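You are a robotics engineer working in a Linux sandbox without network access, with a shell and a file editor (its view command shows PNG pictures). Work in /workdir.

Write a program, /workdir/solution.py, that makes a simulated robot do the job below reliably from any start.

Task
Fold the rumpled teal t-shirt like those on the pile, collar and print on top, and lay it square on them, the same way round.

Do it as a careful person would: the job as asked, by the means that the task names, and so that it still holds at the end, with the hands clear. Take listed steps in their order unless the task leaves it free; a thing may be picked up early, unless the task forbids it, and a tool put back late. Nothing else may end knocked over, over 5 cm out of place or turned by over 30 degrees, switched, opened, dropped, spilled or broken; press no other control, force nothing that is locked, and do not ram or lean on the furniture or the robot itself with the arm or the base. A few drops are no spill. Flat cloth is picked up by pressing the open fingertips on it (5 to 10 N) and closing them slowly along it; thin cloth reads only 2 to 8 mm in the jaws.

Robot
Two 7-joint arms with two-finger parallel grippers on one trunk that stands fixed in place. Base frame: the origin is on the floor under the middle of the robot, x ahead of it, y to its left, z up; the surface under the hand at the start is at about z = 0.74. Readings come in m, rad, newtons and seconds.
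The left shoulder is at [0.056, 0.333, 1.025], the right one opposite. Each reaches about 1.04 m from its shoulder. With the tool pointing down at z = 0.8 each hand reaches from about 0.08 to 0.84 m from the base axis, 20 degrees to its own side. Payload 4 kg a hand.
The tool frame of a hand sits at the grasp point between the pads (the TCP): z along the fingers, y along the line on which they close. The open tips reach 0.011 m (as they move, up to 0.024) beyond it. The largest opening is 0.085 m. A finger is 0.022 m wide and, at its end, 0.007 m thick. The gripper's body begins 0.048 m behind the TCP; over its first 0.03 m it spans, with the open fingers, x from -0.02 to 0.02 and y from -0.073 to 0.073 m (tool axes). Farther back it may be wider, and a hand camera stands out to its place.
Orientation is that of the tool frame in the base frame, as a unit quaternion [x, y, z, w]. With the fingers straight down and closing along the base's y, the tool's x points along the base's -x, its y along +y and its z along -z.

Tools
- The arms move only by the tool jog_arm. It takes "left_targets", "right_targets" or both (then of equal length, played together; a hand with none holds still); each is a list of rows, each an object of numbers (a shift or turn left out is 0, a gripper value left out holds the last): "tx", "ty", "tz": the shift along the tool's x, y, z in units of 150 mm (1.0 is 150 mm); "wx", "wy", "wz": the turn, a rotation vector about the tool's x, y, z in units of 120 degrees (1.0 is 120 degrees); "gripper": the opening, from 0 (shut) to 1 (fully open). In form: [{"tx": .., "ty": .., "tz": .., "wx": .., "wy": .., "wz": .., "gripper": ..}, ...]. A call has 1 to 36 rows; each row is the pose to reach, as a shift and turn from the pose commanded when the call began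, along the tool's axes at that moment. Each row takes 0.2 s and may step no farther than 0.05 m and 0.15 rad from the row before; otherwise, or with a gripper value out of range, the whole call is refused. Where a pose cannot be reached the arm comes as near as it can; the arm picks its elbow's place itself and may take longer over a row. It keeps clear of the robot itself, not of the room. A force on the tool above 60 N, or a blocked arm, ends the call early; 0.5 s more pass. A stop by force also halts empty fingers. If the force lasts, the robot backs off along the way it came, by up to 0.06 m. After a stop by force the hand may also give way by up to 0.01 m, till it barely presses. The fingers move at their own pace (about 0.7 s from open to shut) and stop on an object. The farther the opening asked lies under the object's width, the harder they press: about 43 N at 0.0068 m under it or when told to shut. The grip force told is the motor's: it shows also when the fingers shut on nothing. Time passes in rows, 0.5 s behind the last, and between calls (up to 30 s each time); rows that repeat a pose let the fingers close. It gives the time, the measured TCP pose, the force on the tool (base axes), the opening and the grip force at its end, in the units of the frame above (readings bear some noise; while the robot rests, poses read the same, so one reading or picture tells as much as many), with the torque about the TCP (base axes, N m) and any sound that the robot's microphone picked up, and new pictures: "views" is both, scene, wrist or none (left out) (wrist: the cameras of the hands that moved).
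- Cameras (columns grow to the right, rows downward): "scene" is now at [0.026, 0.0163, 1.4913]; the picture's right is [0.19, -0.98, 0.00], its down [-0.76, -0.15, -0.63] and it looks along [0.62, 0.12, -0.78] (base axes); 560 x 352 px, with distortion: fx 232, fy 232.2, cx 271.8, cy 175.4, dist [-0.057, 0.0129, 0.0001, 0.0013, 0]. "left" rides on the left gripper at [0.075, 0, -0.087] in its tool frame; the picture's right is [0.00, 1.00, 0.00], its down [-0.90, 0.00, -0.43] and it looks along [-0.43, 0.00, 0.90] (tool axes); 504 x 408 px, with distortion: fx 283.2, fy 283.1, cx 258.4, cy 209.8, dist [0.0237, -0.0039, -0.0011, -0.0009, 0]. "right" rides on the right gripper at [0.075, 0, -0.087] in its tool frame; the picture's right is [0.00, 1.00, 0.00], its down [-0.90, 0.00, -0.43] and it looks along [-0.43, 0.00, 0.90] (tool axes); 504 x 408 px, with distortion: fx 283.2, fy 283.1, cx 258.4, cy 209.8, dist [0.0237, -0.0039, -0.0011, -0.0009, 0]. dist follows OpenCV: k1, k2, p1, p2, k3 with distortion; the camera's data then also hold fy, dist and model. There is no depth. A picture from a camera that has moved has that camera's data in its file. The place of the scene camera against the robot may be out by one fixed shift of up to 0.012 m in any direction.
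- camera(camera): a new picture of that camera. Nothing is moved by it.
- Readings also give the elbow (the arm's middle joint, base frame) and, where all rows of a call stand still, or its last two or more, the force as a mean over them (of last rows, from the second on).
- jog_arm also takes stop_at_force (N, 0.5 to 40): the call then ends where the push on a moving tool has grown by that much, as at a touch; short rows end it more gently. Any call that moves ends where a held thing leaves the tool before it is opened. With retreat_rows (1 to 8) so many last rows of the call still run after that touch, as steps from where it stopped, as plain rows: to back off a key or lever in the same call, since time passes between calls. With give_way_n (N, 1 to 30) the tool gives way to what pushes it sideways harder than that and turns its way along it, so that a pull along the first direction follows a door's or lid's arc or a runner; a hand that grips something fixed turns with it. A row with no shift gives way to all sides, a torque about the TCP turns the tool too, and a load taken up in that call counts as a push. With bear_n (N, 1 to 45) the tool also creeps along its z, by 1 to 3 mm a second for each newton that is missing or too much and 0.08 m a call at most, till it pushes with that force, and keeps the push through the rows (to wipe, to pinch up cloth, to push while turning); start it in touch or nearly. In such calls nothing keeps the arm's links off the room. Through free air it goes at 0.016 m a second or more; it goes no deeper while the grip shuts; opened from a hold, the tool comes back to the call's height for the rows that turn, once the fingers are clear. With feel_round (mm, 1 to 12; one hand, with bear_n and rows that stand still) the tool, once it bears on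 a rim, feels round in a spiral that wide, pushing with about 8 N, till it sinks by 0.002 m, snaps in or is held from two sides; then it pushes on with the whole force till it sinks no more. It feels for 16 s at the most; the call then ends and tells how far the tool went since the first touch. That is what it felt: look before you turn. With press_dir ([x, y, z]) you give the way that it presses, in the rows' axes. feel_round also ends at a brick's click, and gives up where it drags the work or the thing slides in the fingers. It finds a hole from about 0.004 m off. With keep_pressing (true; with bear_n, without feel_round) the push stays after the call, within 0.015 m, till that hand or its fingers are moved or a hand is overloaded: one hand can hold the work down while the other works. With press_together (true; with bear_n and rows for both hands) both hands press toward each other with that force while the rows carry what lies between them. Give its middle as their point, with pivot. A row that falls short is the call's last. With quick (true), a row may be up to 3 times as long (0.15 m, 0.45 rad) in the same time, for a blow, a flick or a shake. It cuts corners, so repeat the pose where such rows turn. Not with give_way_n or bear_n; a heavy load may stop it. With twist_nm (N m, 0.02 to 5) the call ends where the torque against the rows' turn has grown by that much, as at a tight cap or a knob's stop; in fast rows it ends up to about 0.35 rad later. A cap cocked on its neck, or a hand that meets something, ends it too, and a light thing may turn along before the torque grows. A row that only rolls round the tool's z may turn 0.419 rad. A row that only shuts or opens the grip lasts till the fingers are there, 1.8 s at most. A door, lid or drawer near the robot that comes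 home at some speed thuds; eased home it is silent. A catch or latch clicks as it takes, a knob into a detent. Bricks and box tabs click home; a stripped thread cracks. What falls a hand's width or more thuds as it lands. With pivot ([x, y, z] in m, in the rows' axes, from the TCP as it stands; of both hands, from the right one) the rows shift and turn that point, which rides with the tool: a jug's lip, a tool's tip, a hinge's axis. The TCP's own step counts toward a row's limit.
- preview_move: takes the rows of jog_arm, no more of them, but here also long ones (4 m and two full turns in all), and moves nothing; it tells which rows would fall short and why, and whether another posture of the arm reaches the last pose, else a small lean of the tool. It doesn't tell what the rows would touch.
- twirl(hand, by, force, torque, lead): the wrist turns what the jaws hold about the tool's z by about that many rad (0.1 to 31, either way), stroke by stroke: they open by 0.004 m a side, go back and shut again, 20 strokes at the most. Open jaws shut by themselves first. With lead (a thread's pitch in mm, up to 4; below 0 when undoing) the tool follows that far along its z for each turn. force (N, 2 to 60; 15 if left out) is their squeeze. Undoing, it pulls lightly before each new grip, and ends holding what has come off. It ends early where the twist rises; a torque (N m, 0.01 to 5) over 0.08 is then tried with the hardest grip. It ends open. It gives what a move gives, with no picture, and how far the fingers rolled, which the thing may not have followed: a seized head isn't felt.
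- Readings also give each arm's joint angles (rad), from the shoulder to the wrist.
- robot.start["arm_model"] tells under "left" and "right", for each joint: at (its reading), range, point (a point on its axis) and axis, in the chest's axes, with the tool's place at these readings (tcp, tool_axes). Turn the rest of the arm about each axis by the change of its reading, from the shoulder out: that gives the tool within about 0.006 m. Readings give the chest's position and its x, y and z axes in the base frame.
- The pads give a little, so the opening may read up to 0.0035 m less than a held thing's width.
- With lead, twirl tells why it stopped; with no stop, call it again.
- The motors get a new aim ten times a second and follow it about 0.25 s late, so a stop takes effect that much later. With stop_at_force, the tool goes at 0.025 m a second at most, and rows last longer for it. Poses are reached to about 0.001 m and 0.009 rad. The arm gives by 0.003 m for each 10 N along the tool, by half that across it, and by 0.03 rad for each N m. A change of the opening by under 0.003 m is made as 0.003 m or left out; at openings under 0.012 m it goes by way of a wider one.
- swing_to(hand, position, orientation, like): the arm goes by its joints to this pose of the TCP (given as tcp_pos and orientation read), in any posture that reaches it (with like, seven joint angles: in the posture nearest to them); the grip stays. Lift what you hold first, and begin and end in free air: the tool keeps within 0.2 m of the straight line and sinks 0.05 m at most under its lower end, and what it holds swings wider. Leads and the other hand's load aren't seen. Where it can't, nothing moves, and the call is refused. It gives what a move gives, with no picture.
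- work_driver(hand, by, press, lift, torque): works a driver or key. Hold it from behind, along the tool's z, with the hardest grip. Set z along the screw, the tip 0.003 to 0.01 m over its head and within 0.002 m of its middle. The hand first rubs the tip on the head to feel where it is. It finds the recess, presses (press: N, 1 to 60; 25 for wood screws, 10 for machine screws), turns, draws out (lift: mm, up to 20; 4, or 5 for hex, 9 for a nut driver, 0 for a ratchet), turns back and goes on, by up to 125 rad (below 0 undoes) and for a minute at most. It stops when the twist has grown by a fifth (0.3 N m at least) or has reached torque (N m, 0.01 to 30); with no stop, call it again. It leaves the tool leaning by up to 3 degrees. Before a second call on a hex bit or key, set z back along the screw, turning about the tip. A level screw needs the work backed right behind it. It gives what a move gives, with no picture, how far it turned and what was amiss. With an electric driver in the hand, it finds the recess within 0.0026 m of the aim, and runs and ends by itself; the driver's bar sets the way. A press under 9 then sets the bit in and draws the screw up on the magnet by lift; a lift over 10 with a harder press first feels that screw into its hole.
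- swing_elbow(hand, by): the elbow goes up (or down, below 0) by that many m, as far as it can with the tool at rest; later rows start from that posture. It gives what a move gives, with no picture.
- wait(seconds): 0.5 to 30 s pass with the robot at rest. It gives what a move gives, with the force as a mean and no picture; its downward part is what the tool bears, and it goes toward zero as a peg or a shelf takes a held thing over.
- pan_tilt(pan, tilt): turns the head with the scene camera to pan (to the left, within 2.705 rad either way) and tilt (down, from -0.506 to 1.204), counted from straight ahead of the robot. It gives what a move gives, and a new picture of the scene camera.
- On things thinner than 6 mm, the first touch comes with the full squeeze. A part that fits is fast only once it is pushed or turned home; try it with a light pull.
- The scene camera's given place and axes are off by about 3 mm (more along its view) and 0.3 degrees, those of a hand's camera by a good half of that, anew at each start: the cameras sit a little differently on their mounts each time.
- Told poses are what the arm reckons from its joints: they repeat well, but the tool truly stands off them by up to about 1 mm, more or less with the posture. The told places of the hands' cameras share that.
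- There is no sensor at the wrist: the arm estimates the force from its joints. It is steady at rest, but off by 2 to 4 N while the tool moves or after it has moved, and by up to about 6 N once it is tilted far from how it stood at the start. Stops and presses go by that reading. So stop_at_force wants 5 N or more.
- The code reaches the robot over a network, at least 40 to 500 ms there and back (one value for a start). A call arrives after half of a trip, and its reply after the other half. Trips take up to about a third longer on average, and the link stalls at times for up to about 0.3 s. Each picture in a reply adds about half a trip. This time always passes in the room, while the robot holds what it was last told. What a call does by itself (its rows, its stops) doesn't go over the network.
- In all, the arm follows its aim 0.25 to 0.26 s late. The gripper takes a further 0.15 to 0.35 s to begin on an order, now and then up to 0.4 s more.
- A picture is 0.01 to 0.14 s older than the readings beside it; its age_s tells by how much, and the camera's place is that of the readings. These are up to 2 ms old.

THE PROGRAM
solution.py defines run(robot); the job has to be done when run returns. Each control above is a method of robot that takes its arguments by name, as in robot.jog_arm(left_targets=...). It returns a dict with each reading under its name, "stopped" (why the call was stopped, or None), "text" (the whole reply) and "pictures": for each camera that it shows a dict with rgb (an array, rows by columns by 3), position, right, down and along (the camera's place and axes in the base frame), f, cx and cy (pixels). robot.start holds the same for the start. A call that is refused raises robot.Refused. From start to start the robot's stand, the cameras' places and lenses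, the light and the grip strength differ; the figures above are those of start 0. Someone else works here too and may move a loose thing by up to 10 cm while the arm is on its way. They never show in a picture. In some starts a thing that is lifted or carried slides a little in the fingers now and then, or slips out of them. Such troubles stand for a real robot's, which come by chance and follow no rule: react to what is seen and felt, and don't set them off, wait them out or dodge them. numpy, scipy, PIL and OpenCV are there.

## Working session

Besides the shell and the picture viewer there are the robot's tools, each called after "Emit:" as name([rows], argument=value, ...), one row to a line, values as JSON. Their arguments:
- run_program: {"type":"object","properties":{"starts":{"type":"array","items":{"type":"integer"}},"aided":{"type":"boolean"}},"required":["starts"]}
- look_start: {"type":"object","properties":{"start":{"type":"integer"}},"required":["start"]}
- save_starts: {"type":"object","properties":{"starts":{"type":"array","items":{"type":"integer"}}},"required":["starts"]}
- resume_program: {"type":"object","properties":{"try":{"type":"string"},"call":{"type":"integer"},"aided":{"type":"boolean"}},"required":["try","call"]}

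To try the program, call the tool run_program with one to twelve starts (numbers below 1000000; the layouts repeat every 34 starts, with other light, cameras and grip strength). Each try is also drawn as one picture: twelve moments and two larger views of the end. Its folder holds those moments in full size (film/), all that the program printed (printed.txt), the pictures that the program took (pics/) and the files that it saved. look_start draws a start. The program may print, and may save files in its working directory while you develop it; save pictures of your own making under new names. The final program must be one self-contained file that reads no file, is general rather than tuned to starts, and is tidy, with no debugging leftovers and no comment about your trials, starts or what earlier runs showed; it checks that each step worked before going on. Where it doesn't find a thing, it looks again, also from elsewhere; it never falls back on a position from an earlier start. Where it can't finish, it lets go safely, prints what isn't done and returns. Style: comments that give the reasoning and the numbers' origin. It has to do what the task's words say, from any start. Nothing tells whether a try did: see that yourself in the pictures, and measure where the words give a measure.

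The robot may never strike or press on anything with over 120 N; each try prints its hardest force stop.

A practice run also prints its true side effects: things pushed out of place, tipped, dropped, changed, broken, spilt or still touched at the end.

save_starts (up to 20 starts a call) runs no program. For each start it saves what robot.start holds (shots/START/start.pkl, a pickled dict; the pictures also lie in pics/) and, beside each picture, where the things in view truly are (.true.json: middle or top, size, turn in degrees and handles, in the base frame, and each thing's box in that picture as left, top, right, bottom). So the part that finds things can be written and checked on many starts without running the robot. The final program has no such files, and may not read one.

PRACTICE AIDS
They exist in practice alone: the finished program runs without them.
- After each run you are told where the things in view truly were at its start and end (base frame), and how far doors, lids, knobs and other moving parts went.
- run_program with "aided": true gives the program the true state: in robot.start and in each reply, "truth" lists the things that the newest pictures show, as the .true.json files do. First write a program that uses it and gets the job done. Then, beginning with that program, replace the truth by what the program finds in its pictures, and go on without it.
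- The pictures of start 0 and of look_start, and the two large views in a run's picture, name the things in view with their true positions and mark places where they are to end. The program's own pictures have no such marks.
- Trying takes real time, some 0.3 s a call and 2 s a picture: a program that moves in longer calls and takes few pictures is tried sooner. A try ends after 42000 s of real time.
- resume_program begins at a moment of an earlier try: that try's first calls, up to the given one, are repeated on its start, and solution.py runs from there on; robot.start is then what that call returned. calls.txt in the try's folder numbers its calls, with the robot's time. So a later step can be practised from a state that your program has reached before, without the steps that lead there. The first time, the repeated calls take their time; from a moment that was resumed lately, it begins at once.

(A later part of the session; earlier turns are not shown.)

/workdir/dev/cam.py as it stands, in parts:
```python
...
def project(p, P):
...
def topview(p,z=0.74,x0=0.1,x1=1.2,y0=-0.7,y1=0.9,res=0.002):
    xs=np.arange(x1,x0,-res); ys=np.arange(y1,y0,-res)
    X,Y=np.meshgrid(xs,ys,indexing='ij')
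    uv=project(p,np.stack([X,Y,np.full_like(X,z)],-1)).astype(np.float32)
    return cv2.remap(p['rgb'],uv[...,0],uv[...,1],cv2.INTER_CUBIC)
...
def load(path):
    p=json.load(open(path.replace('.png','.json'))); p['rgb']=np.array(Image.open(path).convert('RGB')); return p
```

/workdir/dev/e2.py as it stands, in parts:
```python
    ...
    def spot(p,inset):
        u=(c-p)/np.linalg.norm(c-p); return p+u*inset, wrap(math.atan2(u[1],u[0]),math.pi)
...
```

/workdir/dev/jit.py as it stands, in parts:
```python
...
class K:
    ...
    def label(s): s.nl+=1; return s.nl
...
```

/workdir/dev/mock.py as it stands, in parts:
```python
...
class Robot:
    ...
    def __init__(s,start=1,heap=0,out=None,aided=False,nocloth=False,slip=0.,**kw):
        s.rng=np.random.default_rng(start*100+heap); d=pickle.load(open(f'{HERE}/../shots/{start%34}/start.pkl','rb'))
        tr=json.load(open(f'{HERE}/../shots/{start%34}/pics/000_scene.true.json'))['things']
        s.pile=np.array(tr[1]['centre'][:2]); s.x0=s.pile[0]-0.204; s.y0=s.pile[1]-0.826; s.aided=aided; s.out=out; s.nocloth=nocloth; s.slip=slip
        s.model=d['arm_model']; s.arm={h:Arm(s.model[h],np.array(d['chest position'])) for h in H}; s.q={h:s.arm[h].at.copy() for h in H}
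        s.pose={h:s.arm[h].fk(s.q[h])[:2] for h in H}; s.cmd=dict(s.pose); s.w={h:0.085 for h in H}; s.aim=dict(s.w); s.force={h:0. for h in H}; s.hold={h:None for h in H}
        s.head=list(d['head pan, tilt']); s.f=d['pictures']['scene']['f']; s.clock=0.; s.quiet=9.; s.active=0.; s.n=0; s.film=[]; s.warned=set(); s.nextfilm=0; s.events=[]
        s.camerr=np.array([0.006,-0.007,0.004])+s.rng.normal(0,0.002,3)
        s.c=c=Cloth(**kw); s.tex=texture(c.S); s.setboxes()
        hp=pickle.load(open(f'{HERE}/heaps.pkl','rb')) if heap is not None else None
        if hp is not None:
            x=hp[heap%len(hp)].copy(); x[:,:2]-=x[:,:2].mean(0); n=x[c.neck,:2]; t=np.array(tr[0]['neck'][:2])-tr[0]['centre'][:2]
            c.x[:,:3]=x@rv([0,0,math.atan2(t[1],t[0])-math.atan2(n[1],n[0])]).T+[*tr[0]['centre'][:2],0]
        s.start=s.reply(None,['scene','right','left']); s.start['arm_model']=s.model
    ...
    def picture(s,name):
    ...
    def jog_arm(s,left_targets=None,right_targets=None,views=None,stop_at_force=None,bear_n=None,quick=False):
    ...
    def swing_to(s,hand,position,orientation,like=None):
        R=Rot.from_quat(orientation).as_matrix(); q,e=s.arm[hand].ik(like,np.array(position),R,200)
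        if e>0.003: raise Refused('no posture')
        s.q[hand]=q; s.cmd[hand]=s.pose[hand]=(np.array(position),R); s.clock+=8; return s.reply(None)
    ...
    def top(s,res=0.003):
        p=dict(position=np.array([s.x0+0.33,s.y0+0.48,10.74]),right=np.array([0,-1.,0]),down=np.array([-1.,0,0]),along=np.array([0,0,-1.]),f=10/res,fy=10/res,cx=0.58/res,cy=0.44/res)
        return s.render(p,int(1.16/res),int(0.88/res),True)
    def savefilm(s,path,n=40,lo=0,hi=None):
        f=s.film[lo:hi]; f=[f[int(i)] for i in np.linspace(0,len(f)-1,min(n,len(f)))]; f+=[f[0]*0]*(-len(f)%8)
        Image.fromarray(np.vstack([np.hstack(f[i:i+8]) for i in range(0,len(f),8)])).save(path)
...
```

View /workdir/start0/pics/000_scene.png

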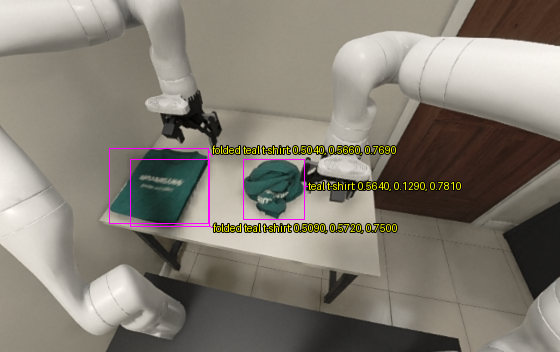

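View /workdir/runs/005_start1/film.png

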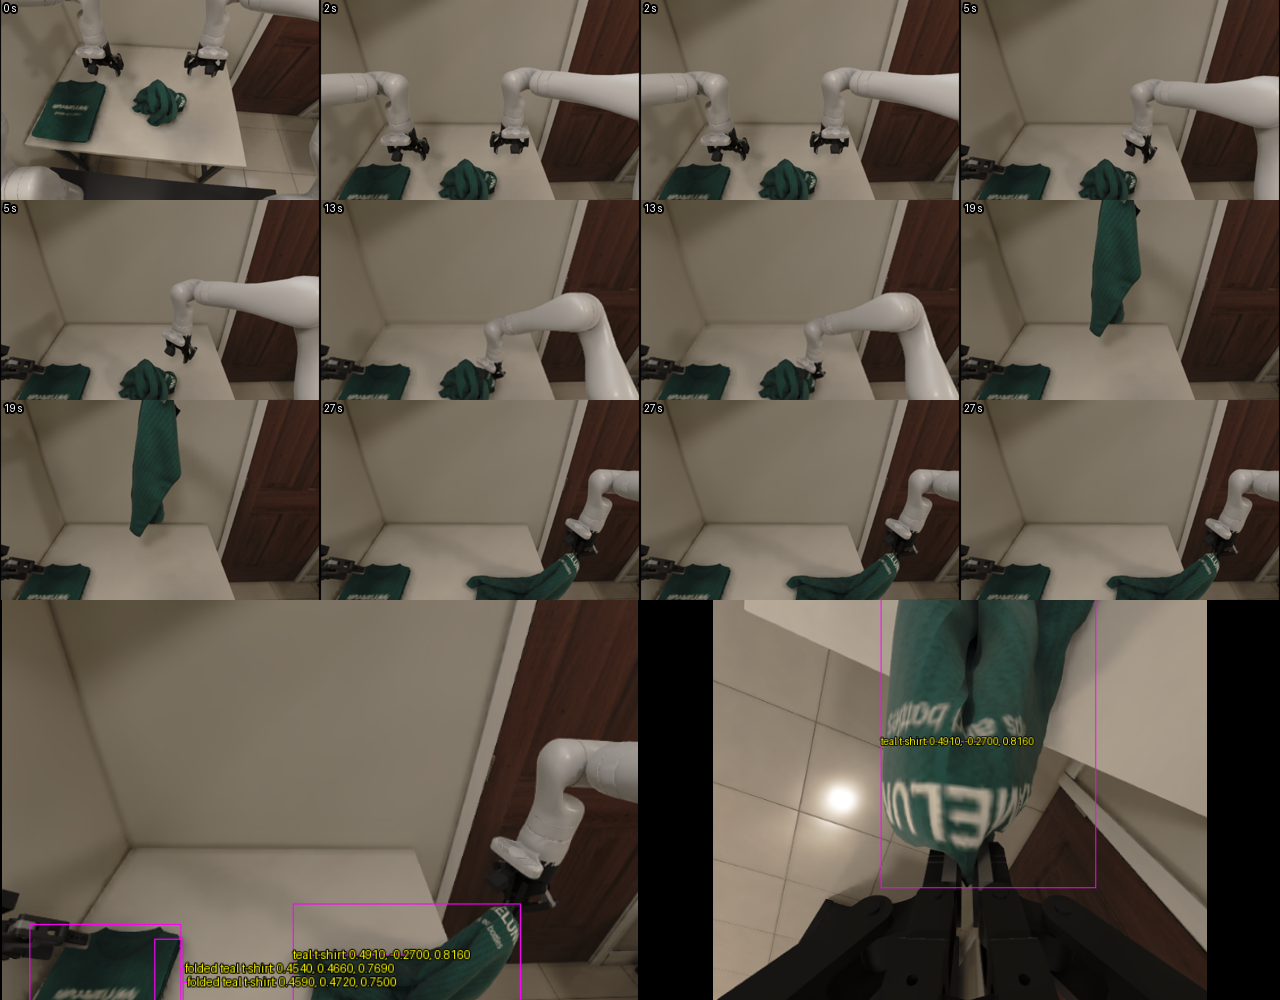

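View /workdir/runs/005_start7/film.png

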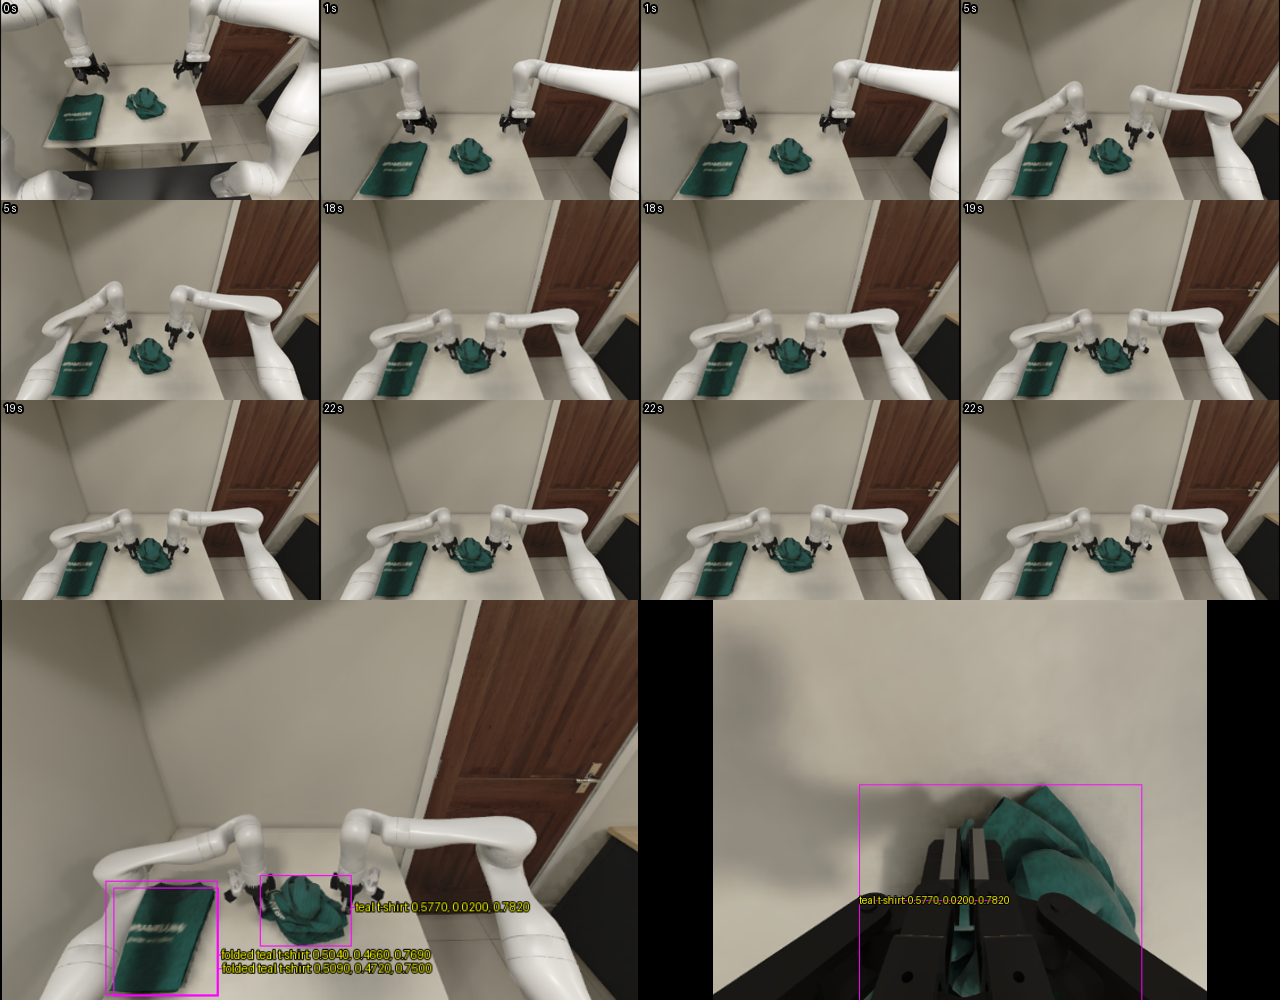

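```bash
cd /workdir/dev; cat > p1.py <<'E'
import pickle,json,numpy as np,cv2
from cam import *
ims=[]
for s in range(0,36):
    d=pickle.load(open(f'../shots/{s}/start.pkl','rb')); p=d['pictures']['scene']
    T=json.load(open(f'../shots/{s}/pics/000_scene.true.json'))['things']
    t=[a for a in T if 'neck' in a][0]; c=t['centre']
    im=topview(p,0.77,c[0]-0.2,c[0]+0.24,c[1]-0.21,c[1]+0.21,0.0025)[:176,:168].copy()
    n=t['neck']; cv2.circle(im,(int((c[1]+0.21-n[1])/0.0025),int((c[0]+0.24-n[0])/0.0025)),3,(255,0,0),1)
    cv2.putText(im,str(s),(2,12),0,0.45,(255,0,0)); ims.append(im)
    if s<3: print(T, {k:v for k,v in p.items() if k!='rgb'}); print(d['arm_model']['left']['range'])
Image.fromarray(np.vstack([np.hstack(ims[i:i+9]) for i in range(0,36,9)])).save('t.png')
E
python3 p1.py | cut -c1-900
```

```text
[{'name': 'teal t-shirt', 'centre': [0.564, 0.129, 0.781], 'corners': [[0.43, 0.085, 0.742], [0.598, 0.014, 0.747], [0.71, 0.134, 0.753], [0.531, 0.237, 0.793]], 'top_z': 0.881, 'own_corners': [[0.707, 0.132, 0.742], [0.57, 0.112, 0.741], [0.62, 0.229, 0.743], [0.655, 0.077, 0.741]], 'lies_open': 0.13, 'neck': [0.429, 0.092, 0.749], 'box': [243, 159, 304, 219]}, {'name': 'folded teal t-shirt', 'centre': [0.504, 0.566, 0.769], 'size': [0.286, 0.372, 0.02], 'yaw': -89.0, 'tilt': 0, 'foot_top_z': [0.76, 0.779], 'box': [109, 148, 208, 223]}, {'name': 'folded teal t-shirt', 'centre': [0.509, 0.572, 0.75], 'size': [0.286, 0.372, 0.02], 'yaw': -91.0, 'tilt': 0, 'foot_top_z': [0.74, 0.76], 'box': [130, 159, 209, 226]}] {'position': array([0.026 , 0.0163, 1.4913]), 'right': array([ 0.1949, -0.9808,  0.    ]), 'down': array([-0.7619, -0.1514, -0.6297]), 'along': array([ 0.6176,  0.1227, -0.7768]),
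[[-3.05433, 3.05433], [-2.19911, 2.19911], [-3.05433, 3.05433], [0.03491, 2.53073], [-3.05433, 3.05433], [-2.04204, 2.04204], [-3.05433, 3.05433]]
[{'name': 'teal t-shirt', 'centre': [0.512, 0.024, 0.781], 'corners': [[0.403, -0.008, 0.771], [0.573, -0.103, 0.742], [0.625, 0.061, 0.751], [0.486, 0.167, 0.753]], 'top_z': 0.881, 'own_corners': [[0.489, 0.165, 0.742], [0.528, 0.031, 0.741], [0.404, 0.066, 0.743], [0.55, 0.121, 0.741]], 'lies_open': 0.13, 'neck': [0.566, -0.105, 0.749], 'box': [230, 139, 327, 223]}, {'name': 'folded teal t-shirt', 'centre': [0.454, 0.466, 0.769], 'size': [0.286, 0.372, 0.02], 'yaw': -89.0, 'tilt': 0, 'foot_top_z': [0.76, 0.779], 'box': [54, 140, 184, 249]}, {'name': 'folded teal t-shirt', 'centre': [0.459, 0.472, 0.75], 'size': [0.286, 0.372, 0.02], 'yaw': -91.0, 'tilt': 0, 'foot_top_z': [0.74, 0.76], 'box': [91, 153, 185, 252]}] {'position': array([0.0232, 0.0075, 1.4863]), 'right': array([ 0.0944, -0.9955,  0.    ]), 'down': array([-0.8104, -0.0768, -0.5809]), 'along': array([ 0.5783,  0.0548, -0.814
[[-3.05433, 3.05433], [-2.19911, 2.19911], [-3.05433, 3.05433], [0.03491, 2.53073], [-3.05433, 3.05433], [-2.04204, 2.04204], [-3.05433, 3.05433]]
[{'name': 'teal t-shirt', 'centre': [0.564, 0.022, 0.781], 'corners': [[0.431, 0.081, 0.753], [0.546, -0.09, 0.793], [0.704, 0.002, 0.742], [0.597, 0.136, 0.751]], 'top_z': 0.881, 'own_corners': [[0.435, 0.082, 0.742], [0.567, 0.039, 0.741], [0.469, -0.044, 0.743], [0.505, 0.108, 0.741]], 'lies_open': 0.13, 'neck': [0.702, -0.005, 0.749], 'box': [248, 146, 323, 216]}, {'name': 'folded teal t-shirt', 'centre': [0.503, 0.466, 0.769], 'size': [0.286, 0.372, 0.02], 'yaw': -89.0, 'tilt': 0, 'foot_top_z': [0.76, 0.779], 'box': [88, 142, 201, 233]}, {'name': 'folded teal t-shirt', 'centre': [0.509, 0.473,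 0.75], 'size': [0.286, 0.372, 0.02], 'yaw': -91.0, 'tilt': 0, 'foot_top_z': [0.74, 0.76], 'box': [115, 153, 203, 236]}] {'position': array([0.0253, 0.0094, 1.4889]), 'right': array([ 0.1162, -0.9932,  0.    ]), 'down': array([-0.7893, -0.0924, -0.607 ]), 'along': array([ 0.6029,  0.0705, -0.79
[[-3.05433, 3.05433], [-2.19911, 2.19911], [-3.05433, 3.05433], [0.03491, 2.53073], [-3.05433, 3.05433], [-2.04204, 2.04204], [-3.05433, 3.05433]]
```

View /workdir/dev/t.png

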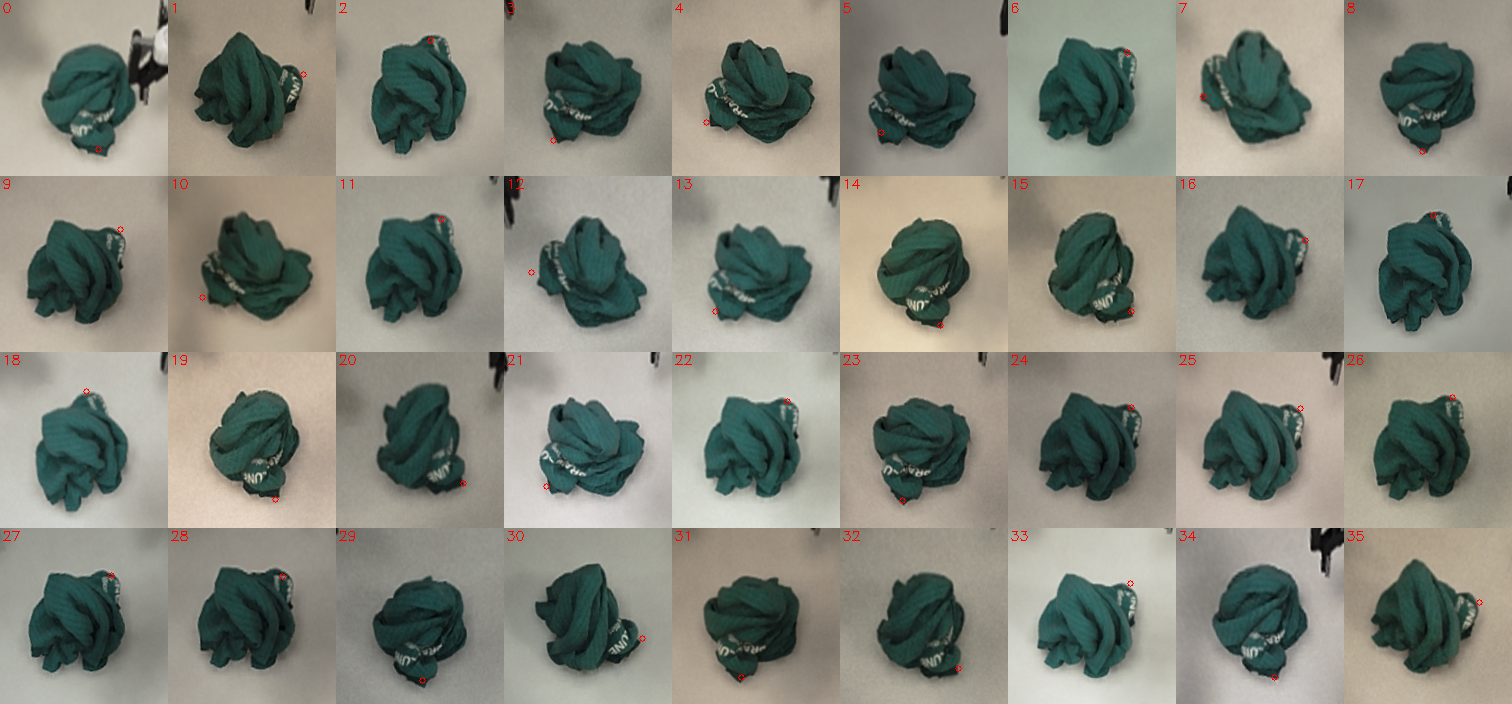

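```bash
cd /workdir/dev; cat > p2.py <<'E'
import pickle,json,numpy as np,cv2,glob
from cam import *
ims=[]
for s in range(0,36):
    d=pickle.load(open(f'../shots/{s}/start.pkl','rb'))
    T=json.load(open(f'../shots/{s}/pics/000_scene.true.json'))['things']
    t=[a for a in T if 'neck' in a][0]; c=t['centre']
    best=None
    for h in('left','right'):
        p=d['pictures'][h]; uv=project(p,np.array([t['neck'],c]))
        sc=-np.abs(uv-[258,140]).max()
        if best is None or sc>best[0]: best=(sc,p)
    p=best[1]
    im=topview(p,0.755,c[0]-0.2,c[0]+0.2,c[1]-0.2,c[1]+0.2,0.0016)[:250,:250].copy()
    n=t['neck']; cv2.circle(im,(int((c[1]+0.2-n[1])/0.0016),int((c[0]+0.2-n[0])/0.0016)),3,(255,0,0),1)
    cv2.putText(im,str(s),(2,12),0,0.45,(255,0,0)); ims.append((best[0],im))
ims=[i for s,i in sorted(ims,key=lambda a:-a[0])[:15]]
Image.fromarray(np.vstack([np.hstack(ims[i:i+5]) for i in range(0,15,5)])).save('t.png')
E
python3 p2.py
```

```text
(no output)
```

View /workdir/dev/t.png

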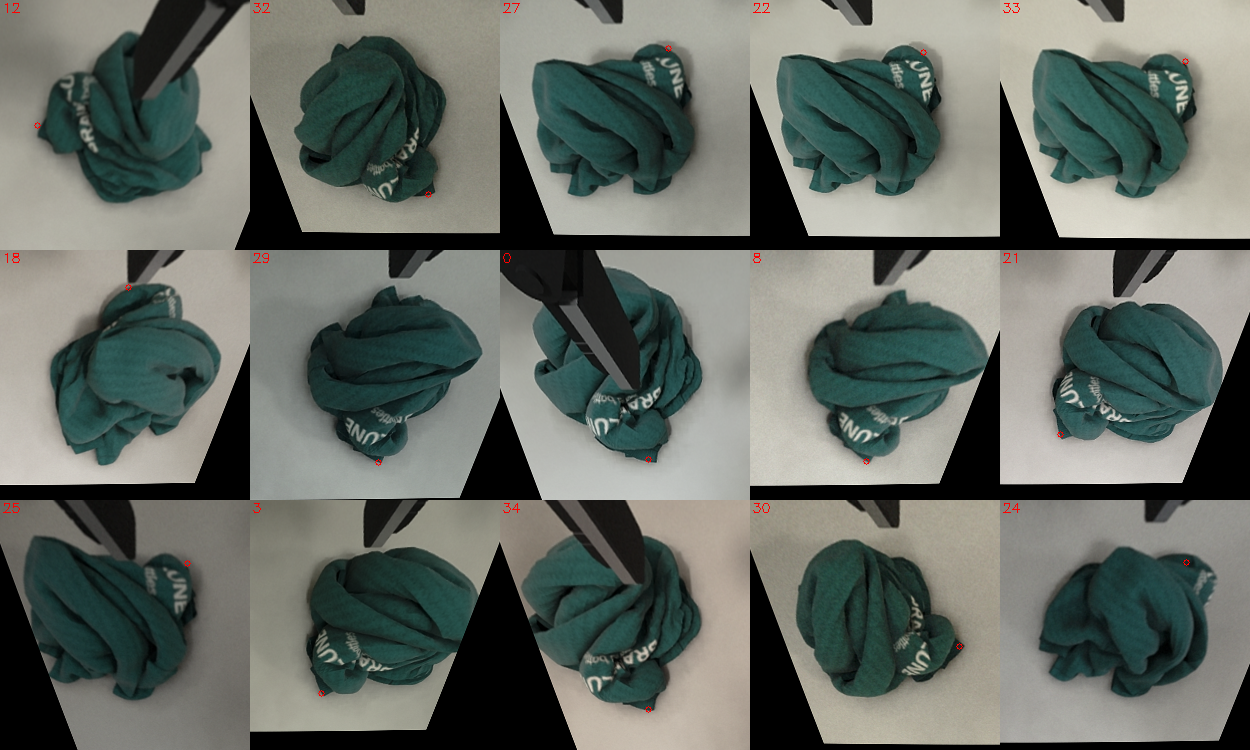

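```bash
cd /workdir/dev; cat > p3.py <<'E'
import pickle,json,numpy as np,cv2,glob
from cam import *
from scipy import ndimage as nd
ims=[]
for s in range(0,36):
    d=pickle.load(open(f'../shots/{s}/start.pkl','rb')); p=d['pictures']['scene']
    T=json.load(open(f'../shots/{s}/pics/000_scene.true.json'))['things']
    t=[a for a in T if 'neck' in a][0]; c=t['centre']; pc=T[1]['centre']
    def col(P,r=2):
        u,v=project(p,np.array(P)).round().astype(int); return np.median(p['rgb'][v-r:v+r+1,u-r:u+r+1].reshape(-1,3),0)
    tb=col([c[0]-0.18,c[1]-0.18,0.74]); a=col([c[0],c[1],0.8]); b=col([pc[0]-0.11,pc[1]-0.05,0.779])
    if s%4==0: print(s,tb,(a/tb).round(2),(b/tb).round(2))
    im=topview(p,0.779,pc[0]-0.23,pc[0]+0.23,pc[1]-0.2,pc[1]+0.2,0.002)[:230,:200].copy()
    cv2.rectangle(im,(int((0.2-0.143)/0.002),int((0.23-0.186)/0.002)),(int((0.2+0.143)/0.002),int((0.23+0.186)/0.002)),(255,0,0),1)
    cv2.putText(im,str(s),(2,12),0,0.45,(255,0,0)); ims.append(im)
Image.fromarray(np.vstack([np.hstack(ims[i:i+7]) for i in range(0,21,7)])).save('t.png')
E
python3 p3.py
```

```text
0 [192. 186. 172.] [0.22 0.44 0.44] [0.14 0.28 0.27]
4 [191. 176. 158.] [0.18 0.28 0.27] [0.13 0.24 0.23]
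8 [150. 145. 135.] [0.22 0.46 0.47] [0.17 0.36 0.35]
12 [168. 166. 160.] [0.26 0.53 0.53] [0.15 0.29 0.28]
16 [156. 151. 139.] [0.15 0.29 0.3 ] [0.18 0.41 0.41]
20 [140. 135. 124.] [0.19 0.35 0.35] [0.16 0.31 0.31]
24 [167. 159. 146.] [0.16 0.27 0.27] [0.11 0.21 0.21]
28 [155. 150. 140.] [0.18 0.34 0.34] [0.14 0.24 0.24]
32 [166. 160. 148.] [0.16 0.31 0.3 ] [0.13 0.24 0.23]
```

View /workdir/dev/t.png

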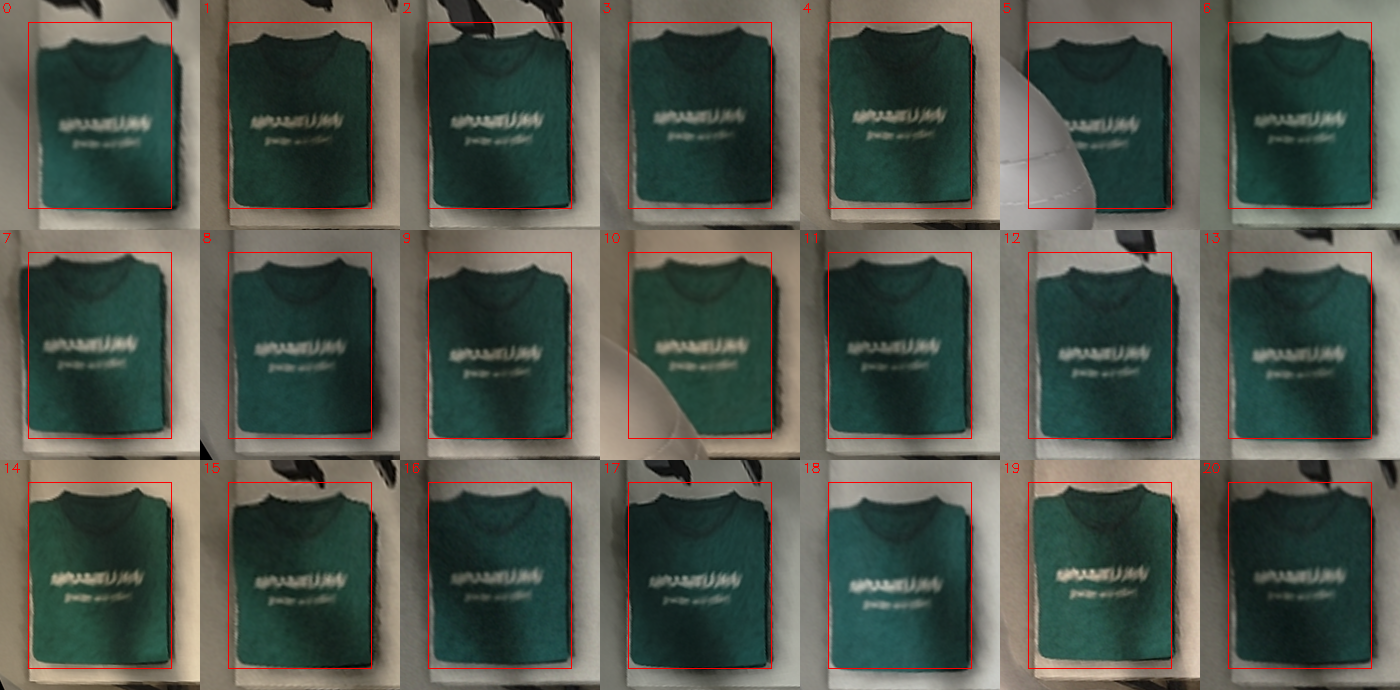

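```bash
cd /workdir/dev; cat > p4.py <<'E'
import pickle,json,numpy as np,cv2,glob
from cam import *
from scipy import ndimage as nd
ims=[]
for s in range(0,36):
    d=pickle.load(open(f'../shots/{s}/start.pkl','rb')); p=d['pictures']['left']
    T=json.load(open(f'../shots/{s}/pics/000_scene.true.json'))['things']
    pc=T[1]['centre']
    im=topview(p,0.779,pc[0]-0.23,pc[0]+0.23,pc[1]-0.2,pc[1]+0.2,0.001)[:460,:400].copy()
    cv2.rectangle(im,(int((0.2-0.143)/0.001),int((0.23-0.186)/0.001)),(int((0.2+0.143)/0.001),int((0.23+0.186)/0.001)),(255,0,0),1)
    cv2.putText(im,f'{s} {(p["position"]-pc).round(2)}',(2,12),0,0.45,(255,0,0)); ims.append((abs(p['position'][1]-pc[1]),im))
ims=[i for s,i in sorted(ims,key=lambda a:a[0])[:8]]
Image.fromarray(np.vstack([np.hstack(ims[i:i+4]) for i in range(0,8,4)])).save('t.png')
E
python3 p4.py
```

```text
(no output)
```

View /workdir/dev/t.png

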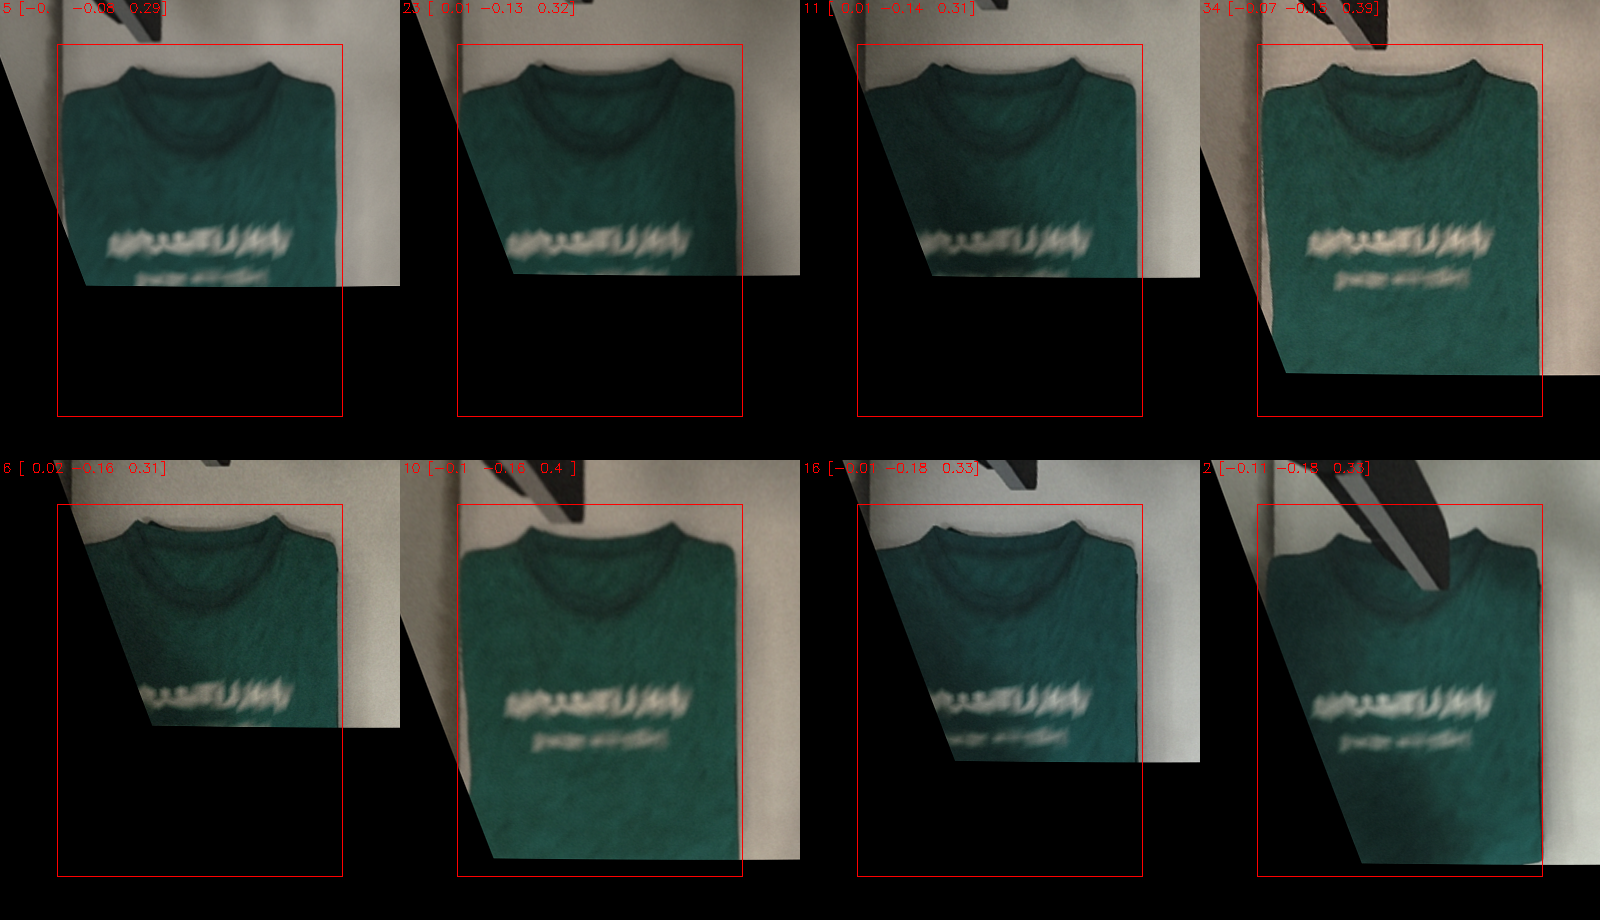

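```bash
cd /workdir/dev; cat > core.py <<'E'
import math

import cv2
import numpy as np
from scipy import ndimage
from scipy.spatial.transform import Rotation

HANDS = ("left", "right")
SIDE = {"left": 1, "right": -1}
OTHER = {"left": "right", "right": "left"}
SHOULDER = {h: np.array([0.056, 0.333 * SIDE[h], 1.025]) for h in HANDS}
UPPER_ARM, FOREARM, HAND = 0.421, 0.314, 0.3095   # between the joints of the arm model
SHUT_TIP = 0.0247                                 # shut fingertips beyond the TCP
FULL_OPEN = 0.085
PINCH_OPEN = 0.045


class Upset(Exception):
    """A step did not go as planned; the work is taken up again from a new look."""


def unit(v):
    v = np.asarray(v, float)
    return v / max(np.linalg.norm(v), 1e-9)


def heading(v):
    return math.atan2(v[1], v[0])


def along(angle):
    return np.array([math.cos(angle), math.sin(angle)])


def wrap(angle, period=2 * math.pi):
    return (angle + period / 2) % period - period / 2


def turn(rotvec):
    return Rotation.from_rotvec(rotvec).as_matrix()


# ---------------------------------------------------------------- moving

def tip_length(opening):
    """How far the tips stand beyond the TCP: they swing on links 0.057 m long."""
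    return 0.011 + 0.0571 * (math.sqrt(1 - ((opening / 2 - 0.0051) / 0.0571) ** 2) - 0.7556)


def comfortable(hand, wrist, fingers):
    """Whether the arm, elbow up, is short of its stretch, its fold and its wrist's stop."""
    arm = wrist - SHOULDER[hand]
    span = np.linalg.norm(arm)
    if not 0.29 < span < 0.705:
        return False
    dip = math.acos((span ** 2 + FOREARM ** 2 - UPPER_ARM ** 2) / (2 * span * FOREARM))
    rise = math.asin(arm[2] / span) - dip
    forearm = np.append(unit(arm[:2]) * math.cos(rise), math.sin(rise))
    return forearm @ fingers > math.cos(1.8)      # the wrist stops at 2.04 rad


def tool_pose(hand, spot):
    """The TCP pose for a spot: (fingertips x, y, z, heading of the hand camera, opening,
    lean toward x, lean toward y). The hand leans further where the arm needs it."""
    tips, length = spot[:3], tip_length(spot[4])
    axes = turn([spot[6], -spot[5], 0]) @ turn([0, 0, spot[3]]) @ np.diag([1., -1., -1.])
    out = tips - SHOULDER[hand]
    most = math.acos(np.clip(unit(out) @ axes[:, 2], -1, 1))
    hinge = unit(np.cross(axes[:, 2], out))
    if np.linalg.norm(out - axes[:, 2] * (HAND + length)) <= 0.29:
        most = -0.6

    def fits(angle):
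        fingers = turn(hinge * angle) @ axes[:, 2]
        return comfortable(hand, tips - fingers * (HAND + length), fingers)

    if not fits(0):
        low, high = 0., most
        for angle in np.linspace(0, most, 16)[1:]:
            if fits(angle):
                high = angle
                break
            low = angle
        for _ in range(5):
            middle = (low + high) / 2
            low, high = (low, middle) if fits(middle) else (middle, high)
        axes = turn(hinge * high) @ axes
    return tips - axes[:, 2] * length, axes


def to(xy=None, z=None, yaw=None, grip=None, lean=None):
    """A waypoint; what is left out stays as it was."""
    xy = (None, None) if xy is None else xy
    lean = (None, None) if lean is None else lean
    return np.array([xy[0], xy[1], z, yaw, grip, lean[0], lean[1]], float)


class Arms:
    """Turns waypoints of the fingertips into the rows of jog_arm."""

    def __init__(self, robot):
        self.robot = robot
        self.read = dict(robot.start)
        self.aim = {h: self.measured(h) for h in HANDS}
        self.spot = {}

    def measured(self, hand):
        return (np.array(self.read[hand + "_tcp_pos"], float),
                Rotation.from_quat(self.read[hand + "_orientation"]).as_matrix())

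    def tips(self, hand):
        tcp, axes = self.measured(hand)
        return tcp + axes[:, 2] * tip_length(self.opening(hand))

    def opening(self, hand):
        return min(FULL_OPEN, max(0., self.read[hand + "_opening"]))

    def take(self, reply):
        self.read.update(reply)
        trace(self, reply)
        return reply

    def swing(self, hand, spot):
        """Go by the joints into the elbow-up posture whose wrist has room to roll both ways."""
        tcp, axes = tool_pose(hand, spot)
        self.take(self.robot.swing_to(hand=hand, position=tcp.tolist(),
                                      orientation=Rotation.from_matrix(axes).as_quat().tolist(),
                                      like=[0, 0.3, 0, 1.6, 0, 1.25, 0]))
        self.aim[hand], self.spot[hand] = (tcp, axes), spot

    def route(self, ways, pace):
        """The spots of the rows, for hands that pass their waypoints together."""
        rows, here = [], {h: self.spot[h] for h in ways}
        for leg in zip(*ways.values()):
            goal = {h: np.where(np.isnan(w), here[h], w) for h, w in zip(ways, leg)}
            far = max(max(np.linalg.norm((goal[h] - here[h])[:3]), 0.4 * np.abs(goal[h] - here[h])[3:].max())
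                      for h in ways)
            shares = np.linspace(0, 1, 2 + int(far / 0.02))
            spots = lambda share: {h: here[h] + (goal[h] - here[h]) * share for h in ways}
            poses = [{h: tool_pose(h, s) for h, s in spots(share).items()} for share in shares]
            cost = np.cumsum([0] + [max(max(gap(a[h], b[h], pace) for h in ways), 1e-6)
                                    for a, b in zip(poses, poses[1:])])
            count = math.ceil(cost[-1])
            rows += [spots(np.interp(cost[-1] * k / count, cost, shares)) for k in range(1, count + 1)]
            here = goal
        return rows

    def move(self, ways, pace=0.046, views=None, **how):
        """Play waypoints, {hand: [to(...), ...]}. Returns the last reply."""
        rows, last = [], dict(self.aim)
        for spots in self.route(ways, pace):
            poses = {h: tool_pose(h, s) for h, s in spots.items()}
            parts = math.ceil(max(gap(last[h], poses[h], 0.049, 0.148) for h in ways) + 1e-9)
            rows += [{h: (blend(last[h], poses[h], k / parts), spots[h]) for h in ways}
                     for k in range(1, parts + 1)]
            last = poses
        for first in range(0, len(rows), 36):
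            part = rows[first:first + 36]
            call = {h + "_targets": [as_row(self.aim[h], row[h][0], row[h][1][4]) for row in part] for h in ways}
            if views and first + 36 >= len(rows):
                call["views"] = views
            reply = self.take(self.robot.jog_arm(**call, **how))
            for h in ways:
                self.aim[h], self.spot[h] = part[-1][h][0], part[-1][h][1].copy()
                if reply["stopped"] or "bear_n" in how or gap(self.aim[h], self.measured(h), 0.015, 0.08) > 1:
                    self.aim[h] = self.measured(h)
                    self.spot[h][:3] = self.tips(h)
            if reply["stopped"]:
                if "stop_at_force" in how and "as much as" in reply["stopped"]:
                    break
                raise Upset(reply["stopped"])
        return reply


def gap(a, b, step, angle=0.138):
    """How many rows lie between two poses."""
    return max(np.linalg.norm(b[0] - a[0]) / step, Rotation.from_matrix(a[1].T @ b[1]).magnitude() / angle)


def blend(a, b, share):
    return a[0] + (b[0] - a[0]) * share, a[1] @ turn(Rotation.from_matrix(a[1].T @ b[1]).as_rotvec() * share)


def as_row(origin, pose, opening):
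    shift = origin[1].T @ (pose[0] - origin[0]) / 0.15
    twist = Rotation.from_matrix(origin[1].T @ pose[1]).as_rotvec() / math.radians(120)
    values = [*shift, *twist, np.clip(opening / FULL_OPEN, 0, 1)]
    return dict(zip(("tx", "ty", "tz", "wx", "wy", "wz", "gripper"), map(float, values)))


# ---------------------------------------------------------------- seeing

CELL = 0.0025                                     # of the plan view; a scene pixel covers about 0.003 m
PLAN = np.stack(np.meshgrid(np.arange(0.05, 1.15, CELL), np.arange(-0.6, 0.85, CELL), indexing="ij"), -1)


def pixels(picture, points):
    """Where points of the base frame fall in a picture; far outside if out of its view."""
    ray = (points - np.asarray(picture["position"])) @ np.array(
        [picture["right"], picture["down"], picture["along"]]).T
    depth = np.maximum(ray[..., 2], 1e-3)
    x, y = ray[..., 0] / depth, ray[..., 1] / depth
    k1, k2, p1, p2, k3 = picture["dist"]
    r2 = np.minimum(x * x + y * y, 3)
    radial = 1 + r2 * (k1 + r2 * (k2 + r2 * k3))
    u = picture["f"] * (x * radial + 2 * p1 * x * y + p2 * (r2 + 2 * x * x)) + picture["cx"]
    v = picture["fy"] * (y * radial + p1 * (r2 + 2 * y * y) + 2 * p2 * x * y) + picture["cy"]
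    return np.clip(np.stack([u, v], -1), -3000, 3000).astype(np.float32)


def disc(radius):
    return cv2.getStructuringElement(cv2.MORPH_ELLIPSE, (2 * round(radius) + 1,) * 2)


def morph(mask, kind, metres):
    return cv2.morphologyEx(mask.astype(np.uint8), kind, disc(metres / CELL)) > 0


def teal_pixels(rgb):
    """Against the pale table and walls the cloth has about half as much red as green, and under
    0.6 of their brightness; shadows and the black fingers keep the table's hue."""
    rgb = cv2.GaussianBlur(rgb.astype(np.float32), (0, 0), 0.7)
    bright = rgb.sum(2)
    rgb = rgb / np.median(rgb[bright > 0.7 * np.percentile(bright, 97)], 0)
    soft = cv2.GaussianBlur(rgb, (0, 0), 1.0)
    core = soft[..., 0] + 0.015 < 0.4 * (soft[..., 1] + soft[..., 2])
    core = cv2.morphologyEx(core.astype(np.uint8), cv2.MORPH_OPEN, disc(1))
    return (cv2.dilate(core, disc(2)) > 0) & (rgb[..., 0] < 0.52)


class View:
    """A picture laid out on the level plane at height z: cloth, print and what can be seen."""

    def __init__(self, picture, z, hidden=None):
        self.picture = picture
        self.where = pixels(picture, np.dstack([PLAN, np.full(PLAN.shape[:2], z)]))
        teal = self.lay_out(teal_pixels(picture["rgb"]))
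        self.seen = self.lay_out(np.ones(picture["rgb"].shape[:2]) if hidden is None else ~hidden)
        # The print's strokes are under 0.015 m wide, so closing the cloth over them finds them.
        self.cloth = ndimage.binary_fill_holes(morph(teal, cv2.MORPH_CLOSE, 0.0075))
        self.print = morph(self.cloth, cv2.MORPH_ERODE, 0.005) & ~teal

    def lay_out(self, mask):
        return cv2.remap(mask.astype(np.float32), self.where, None, cv2.INTER_LINEAR) > 0.5


def largest(mask):
    labels, count = ndimage.label(mask)
    if not count:
        return mask
    return labels == 1 + np.argmax(np.bincount(labels.ravel())[1:])


def area(mask):
    return mask.sum() * CELL ** 2


def within(point, radius):
    return np.linalg.norm(PLAN - point, axis=-1) < radius


def tip_of(mask, direction):
    """The outermost point of a mask along a direction, and the way its corner points."""
    points = PLAN[morph(mask, cv2.MORPH_OPEN, CELL)]
    if len(points) < 20:
        raise Upset("no cloth where a corner should be")
    reach = points @ unit(direction)
    outer = points[reach > reach.max() - 0.004]
    tip = outer[np.argmin(np.linalg.norm(outer - outer.mean(0), axis=1))]
    return tip, unit(tip - points[np.linalg.norm(points - tip, axis=1) < 0.05].mean(0))
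E
cat > run.py <<'E'
import sys,os,shutil,time,json,numpy as np
from PIL import Image
import mock
def play(src,start=1,heap=0,name=None,V=None,**kw):
    out=f'/tmp/m/{name or f"{start}_{heap}"}'; shutil.rmtree(out,ignore_errors=True); os.makedirs(out+'/pics')
    r=mock.Robot(start,heap,out,**kw); g={'__name__':'sol'}; os.chdir(out)
    exec(compile(src,'sol','exec'),g)
    if V: g['V'].update(V)
    so=sys.stdout; sys.stdout=open('printed.txt','w',1); t=time.time()
    try: g['run'](r)
    except BaseException:
        import traceback; traceback.print_exc(file=sys.stdout)
    print('END clock',round(r.clock),'active',round(r.active),'real',round(time.time()-t)); sys.stdout=so
    if r.film: r.savefilm('film.png')
    Image.fromarray(r.top()).save('top.png'); np.save('x.npy',r.c.x)
    return r
def cat(*fs): return '\n'.join(open(os.path.join(mock.HERE,f)).read() for f in fs)
def _one(a): play(*a[0],**a[1]); return 0
def many(jobs):
    from multiprocessing import Pool
    with Pool(2) as p: p.map(_one,jobs,1)
def sheet(paths,out,cols=4,scale=1):
    ims=[Image.open(p).convert('RGB') if os.path.exists(p) else None for p in paths]; w=max(i.width for i in ims if i); h=max(i.height for i in ims if i)
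    S=Image.new('RGB',(w*cols,h*-(-len(ims)//cols)))
    for k,i in enumerate(ims):
        if i: S.paste(i,(w*(k%cols),h*(k//cols)))
    S.resize((int(S.width*scale),int(S.height*scale)),Image.LANCZOS).save(out)
E
cat > p5.py <<'E'
import pickle,json,numpy as np,cv2,time
from PIL import Image
from core import *
ims=[]
for s in range(0,36):
    d=pickle.load(open(f'../shots/{s}/start.pkl','rb')); p=d['pictures']['scene']
    t=time.time(); v=View(p,0.75); dt=time.time()-t
    im=cv2.remap(p['rgb'],v.where,None,cv2.INTER_LINEAR)
    im[v.cloth&~morph(v.cloth,cv2.MORPH_ERODE,CELL)]=(255,0,0); im[v.print]=(255,255,0)
    ims.append(im[::-1,::-1][110:400,20:400])
print(dt)
Image.fromarray(np.vstack([np.hstack(ims[i:i+4]) for i in range(2,18,4)])).save('t.png')
E
python3 p5.py; grep -h "stopped in" ../runs/006*/printed.txt | sed 's/.*stopped in/stopped in/' | cut -c1-160 | sort | uniq -c
```

```text
0.04297685623168945
      2 stopped in row 4 (right hand): the force on the tool changed by as much as was asked; the commanded pose now lies on the row's line, as far along as the tool go
```

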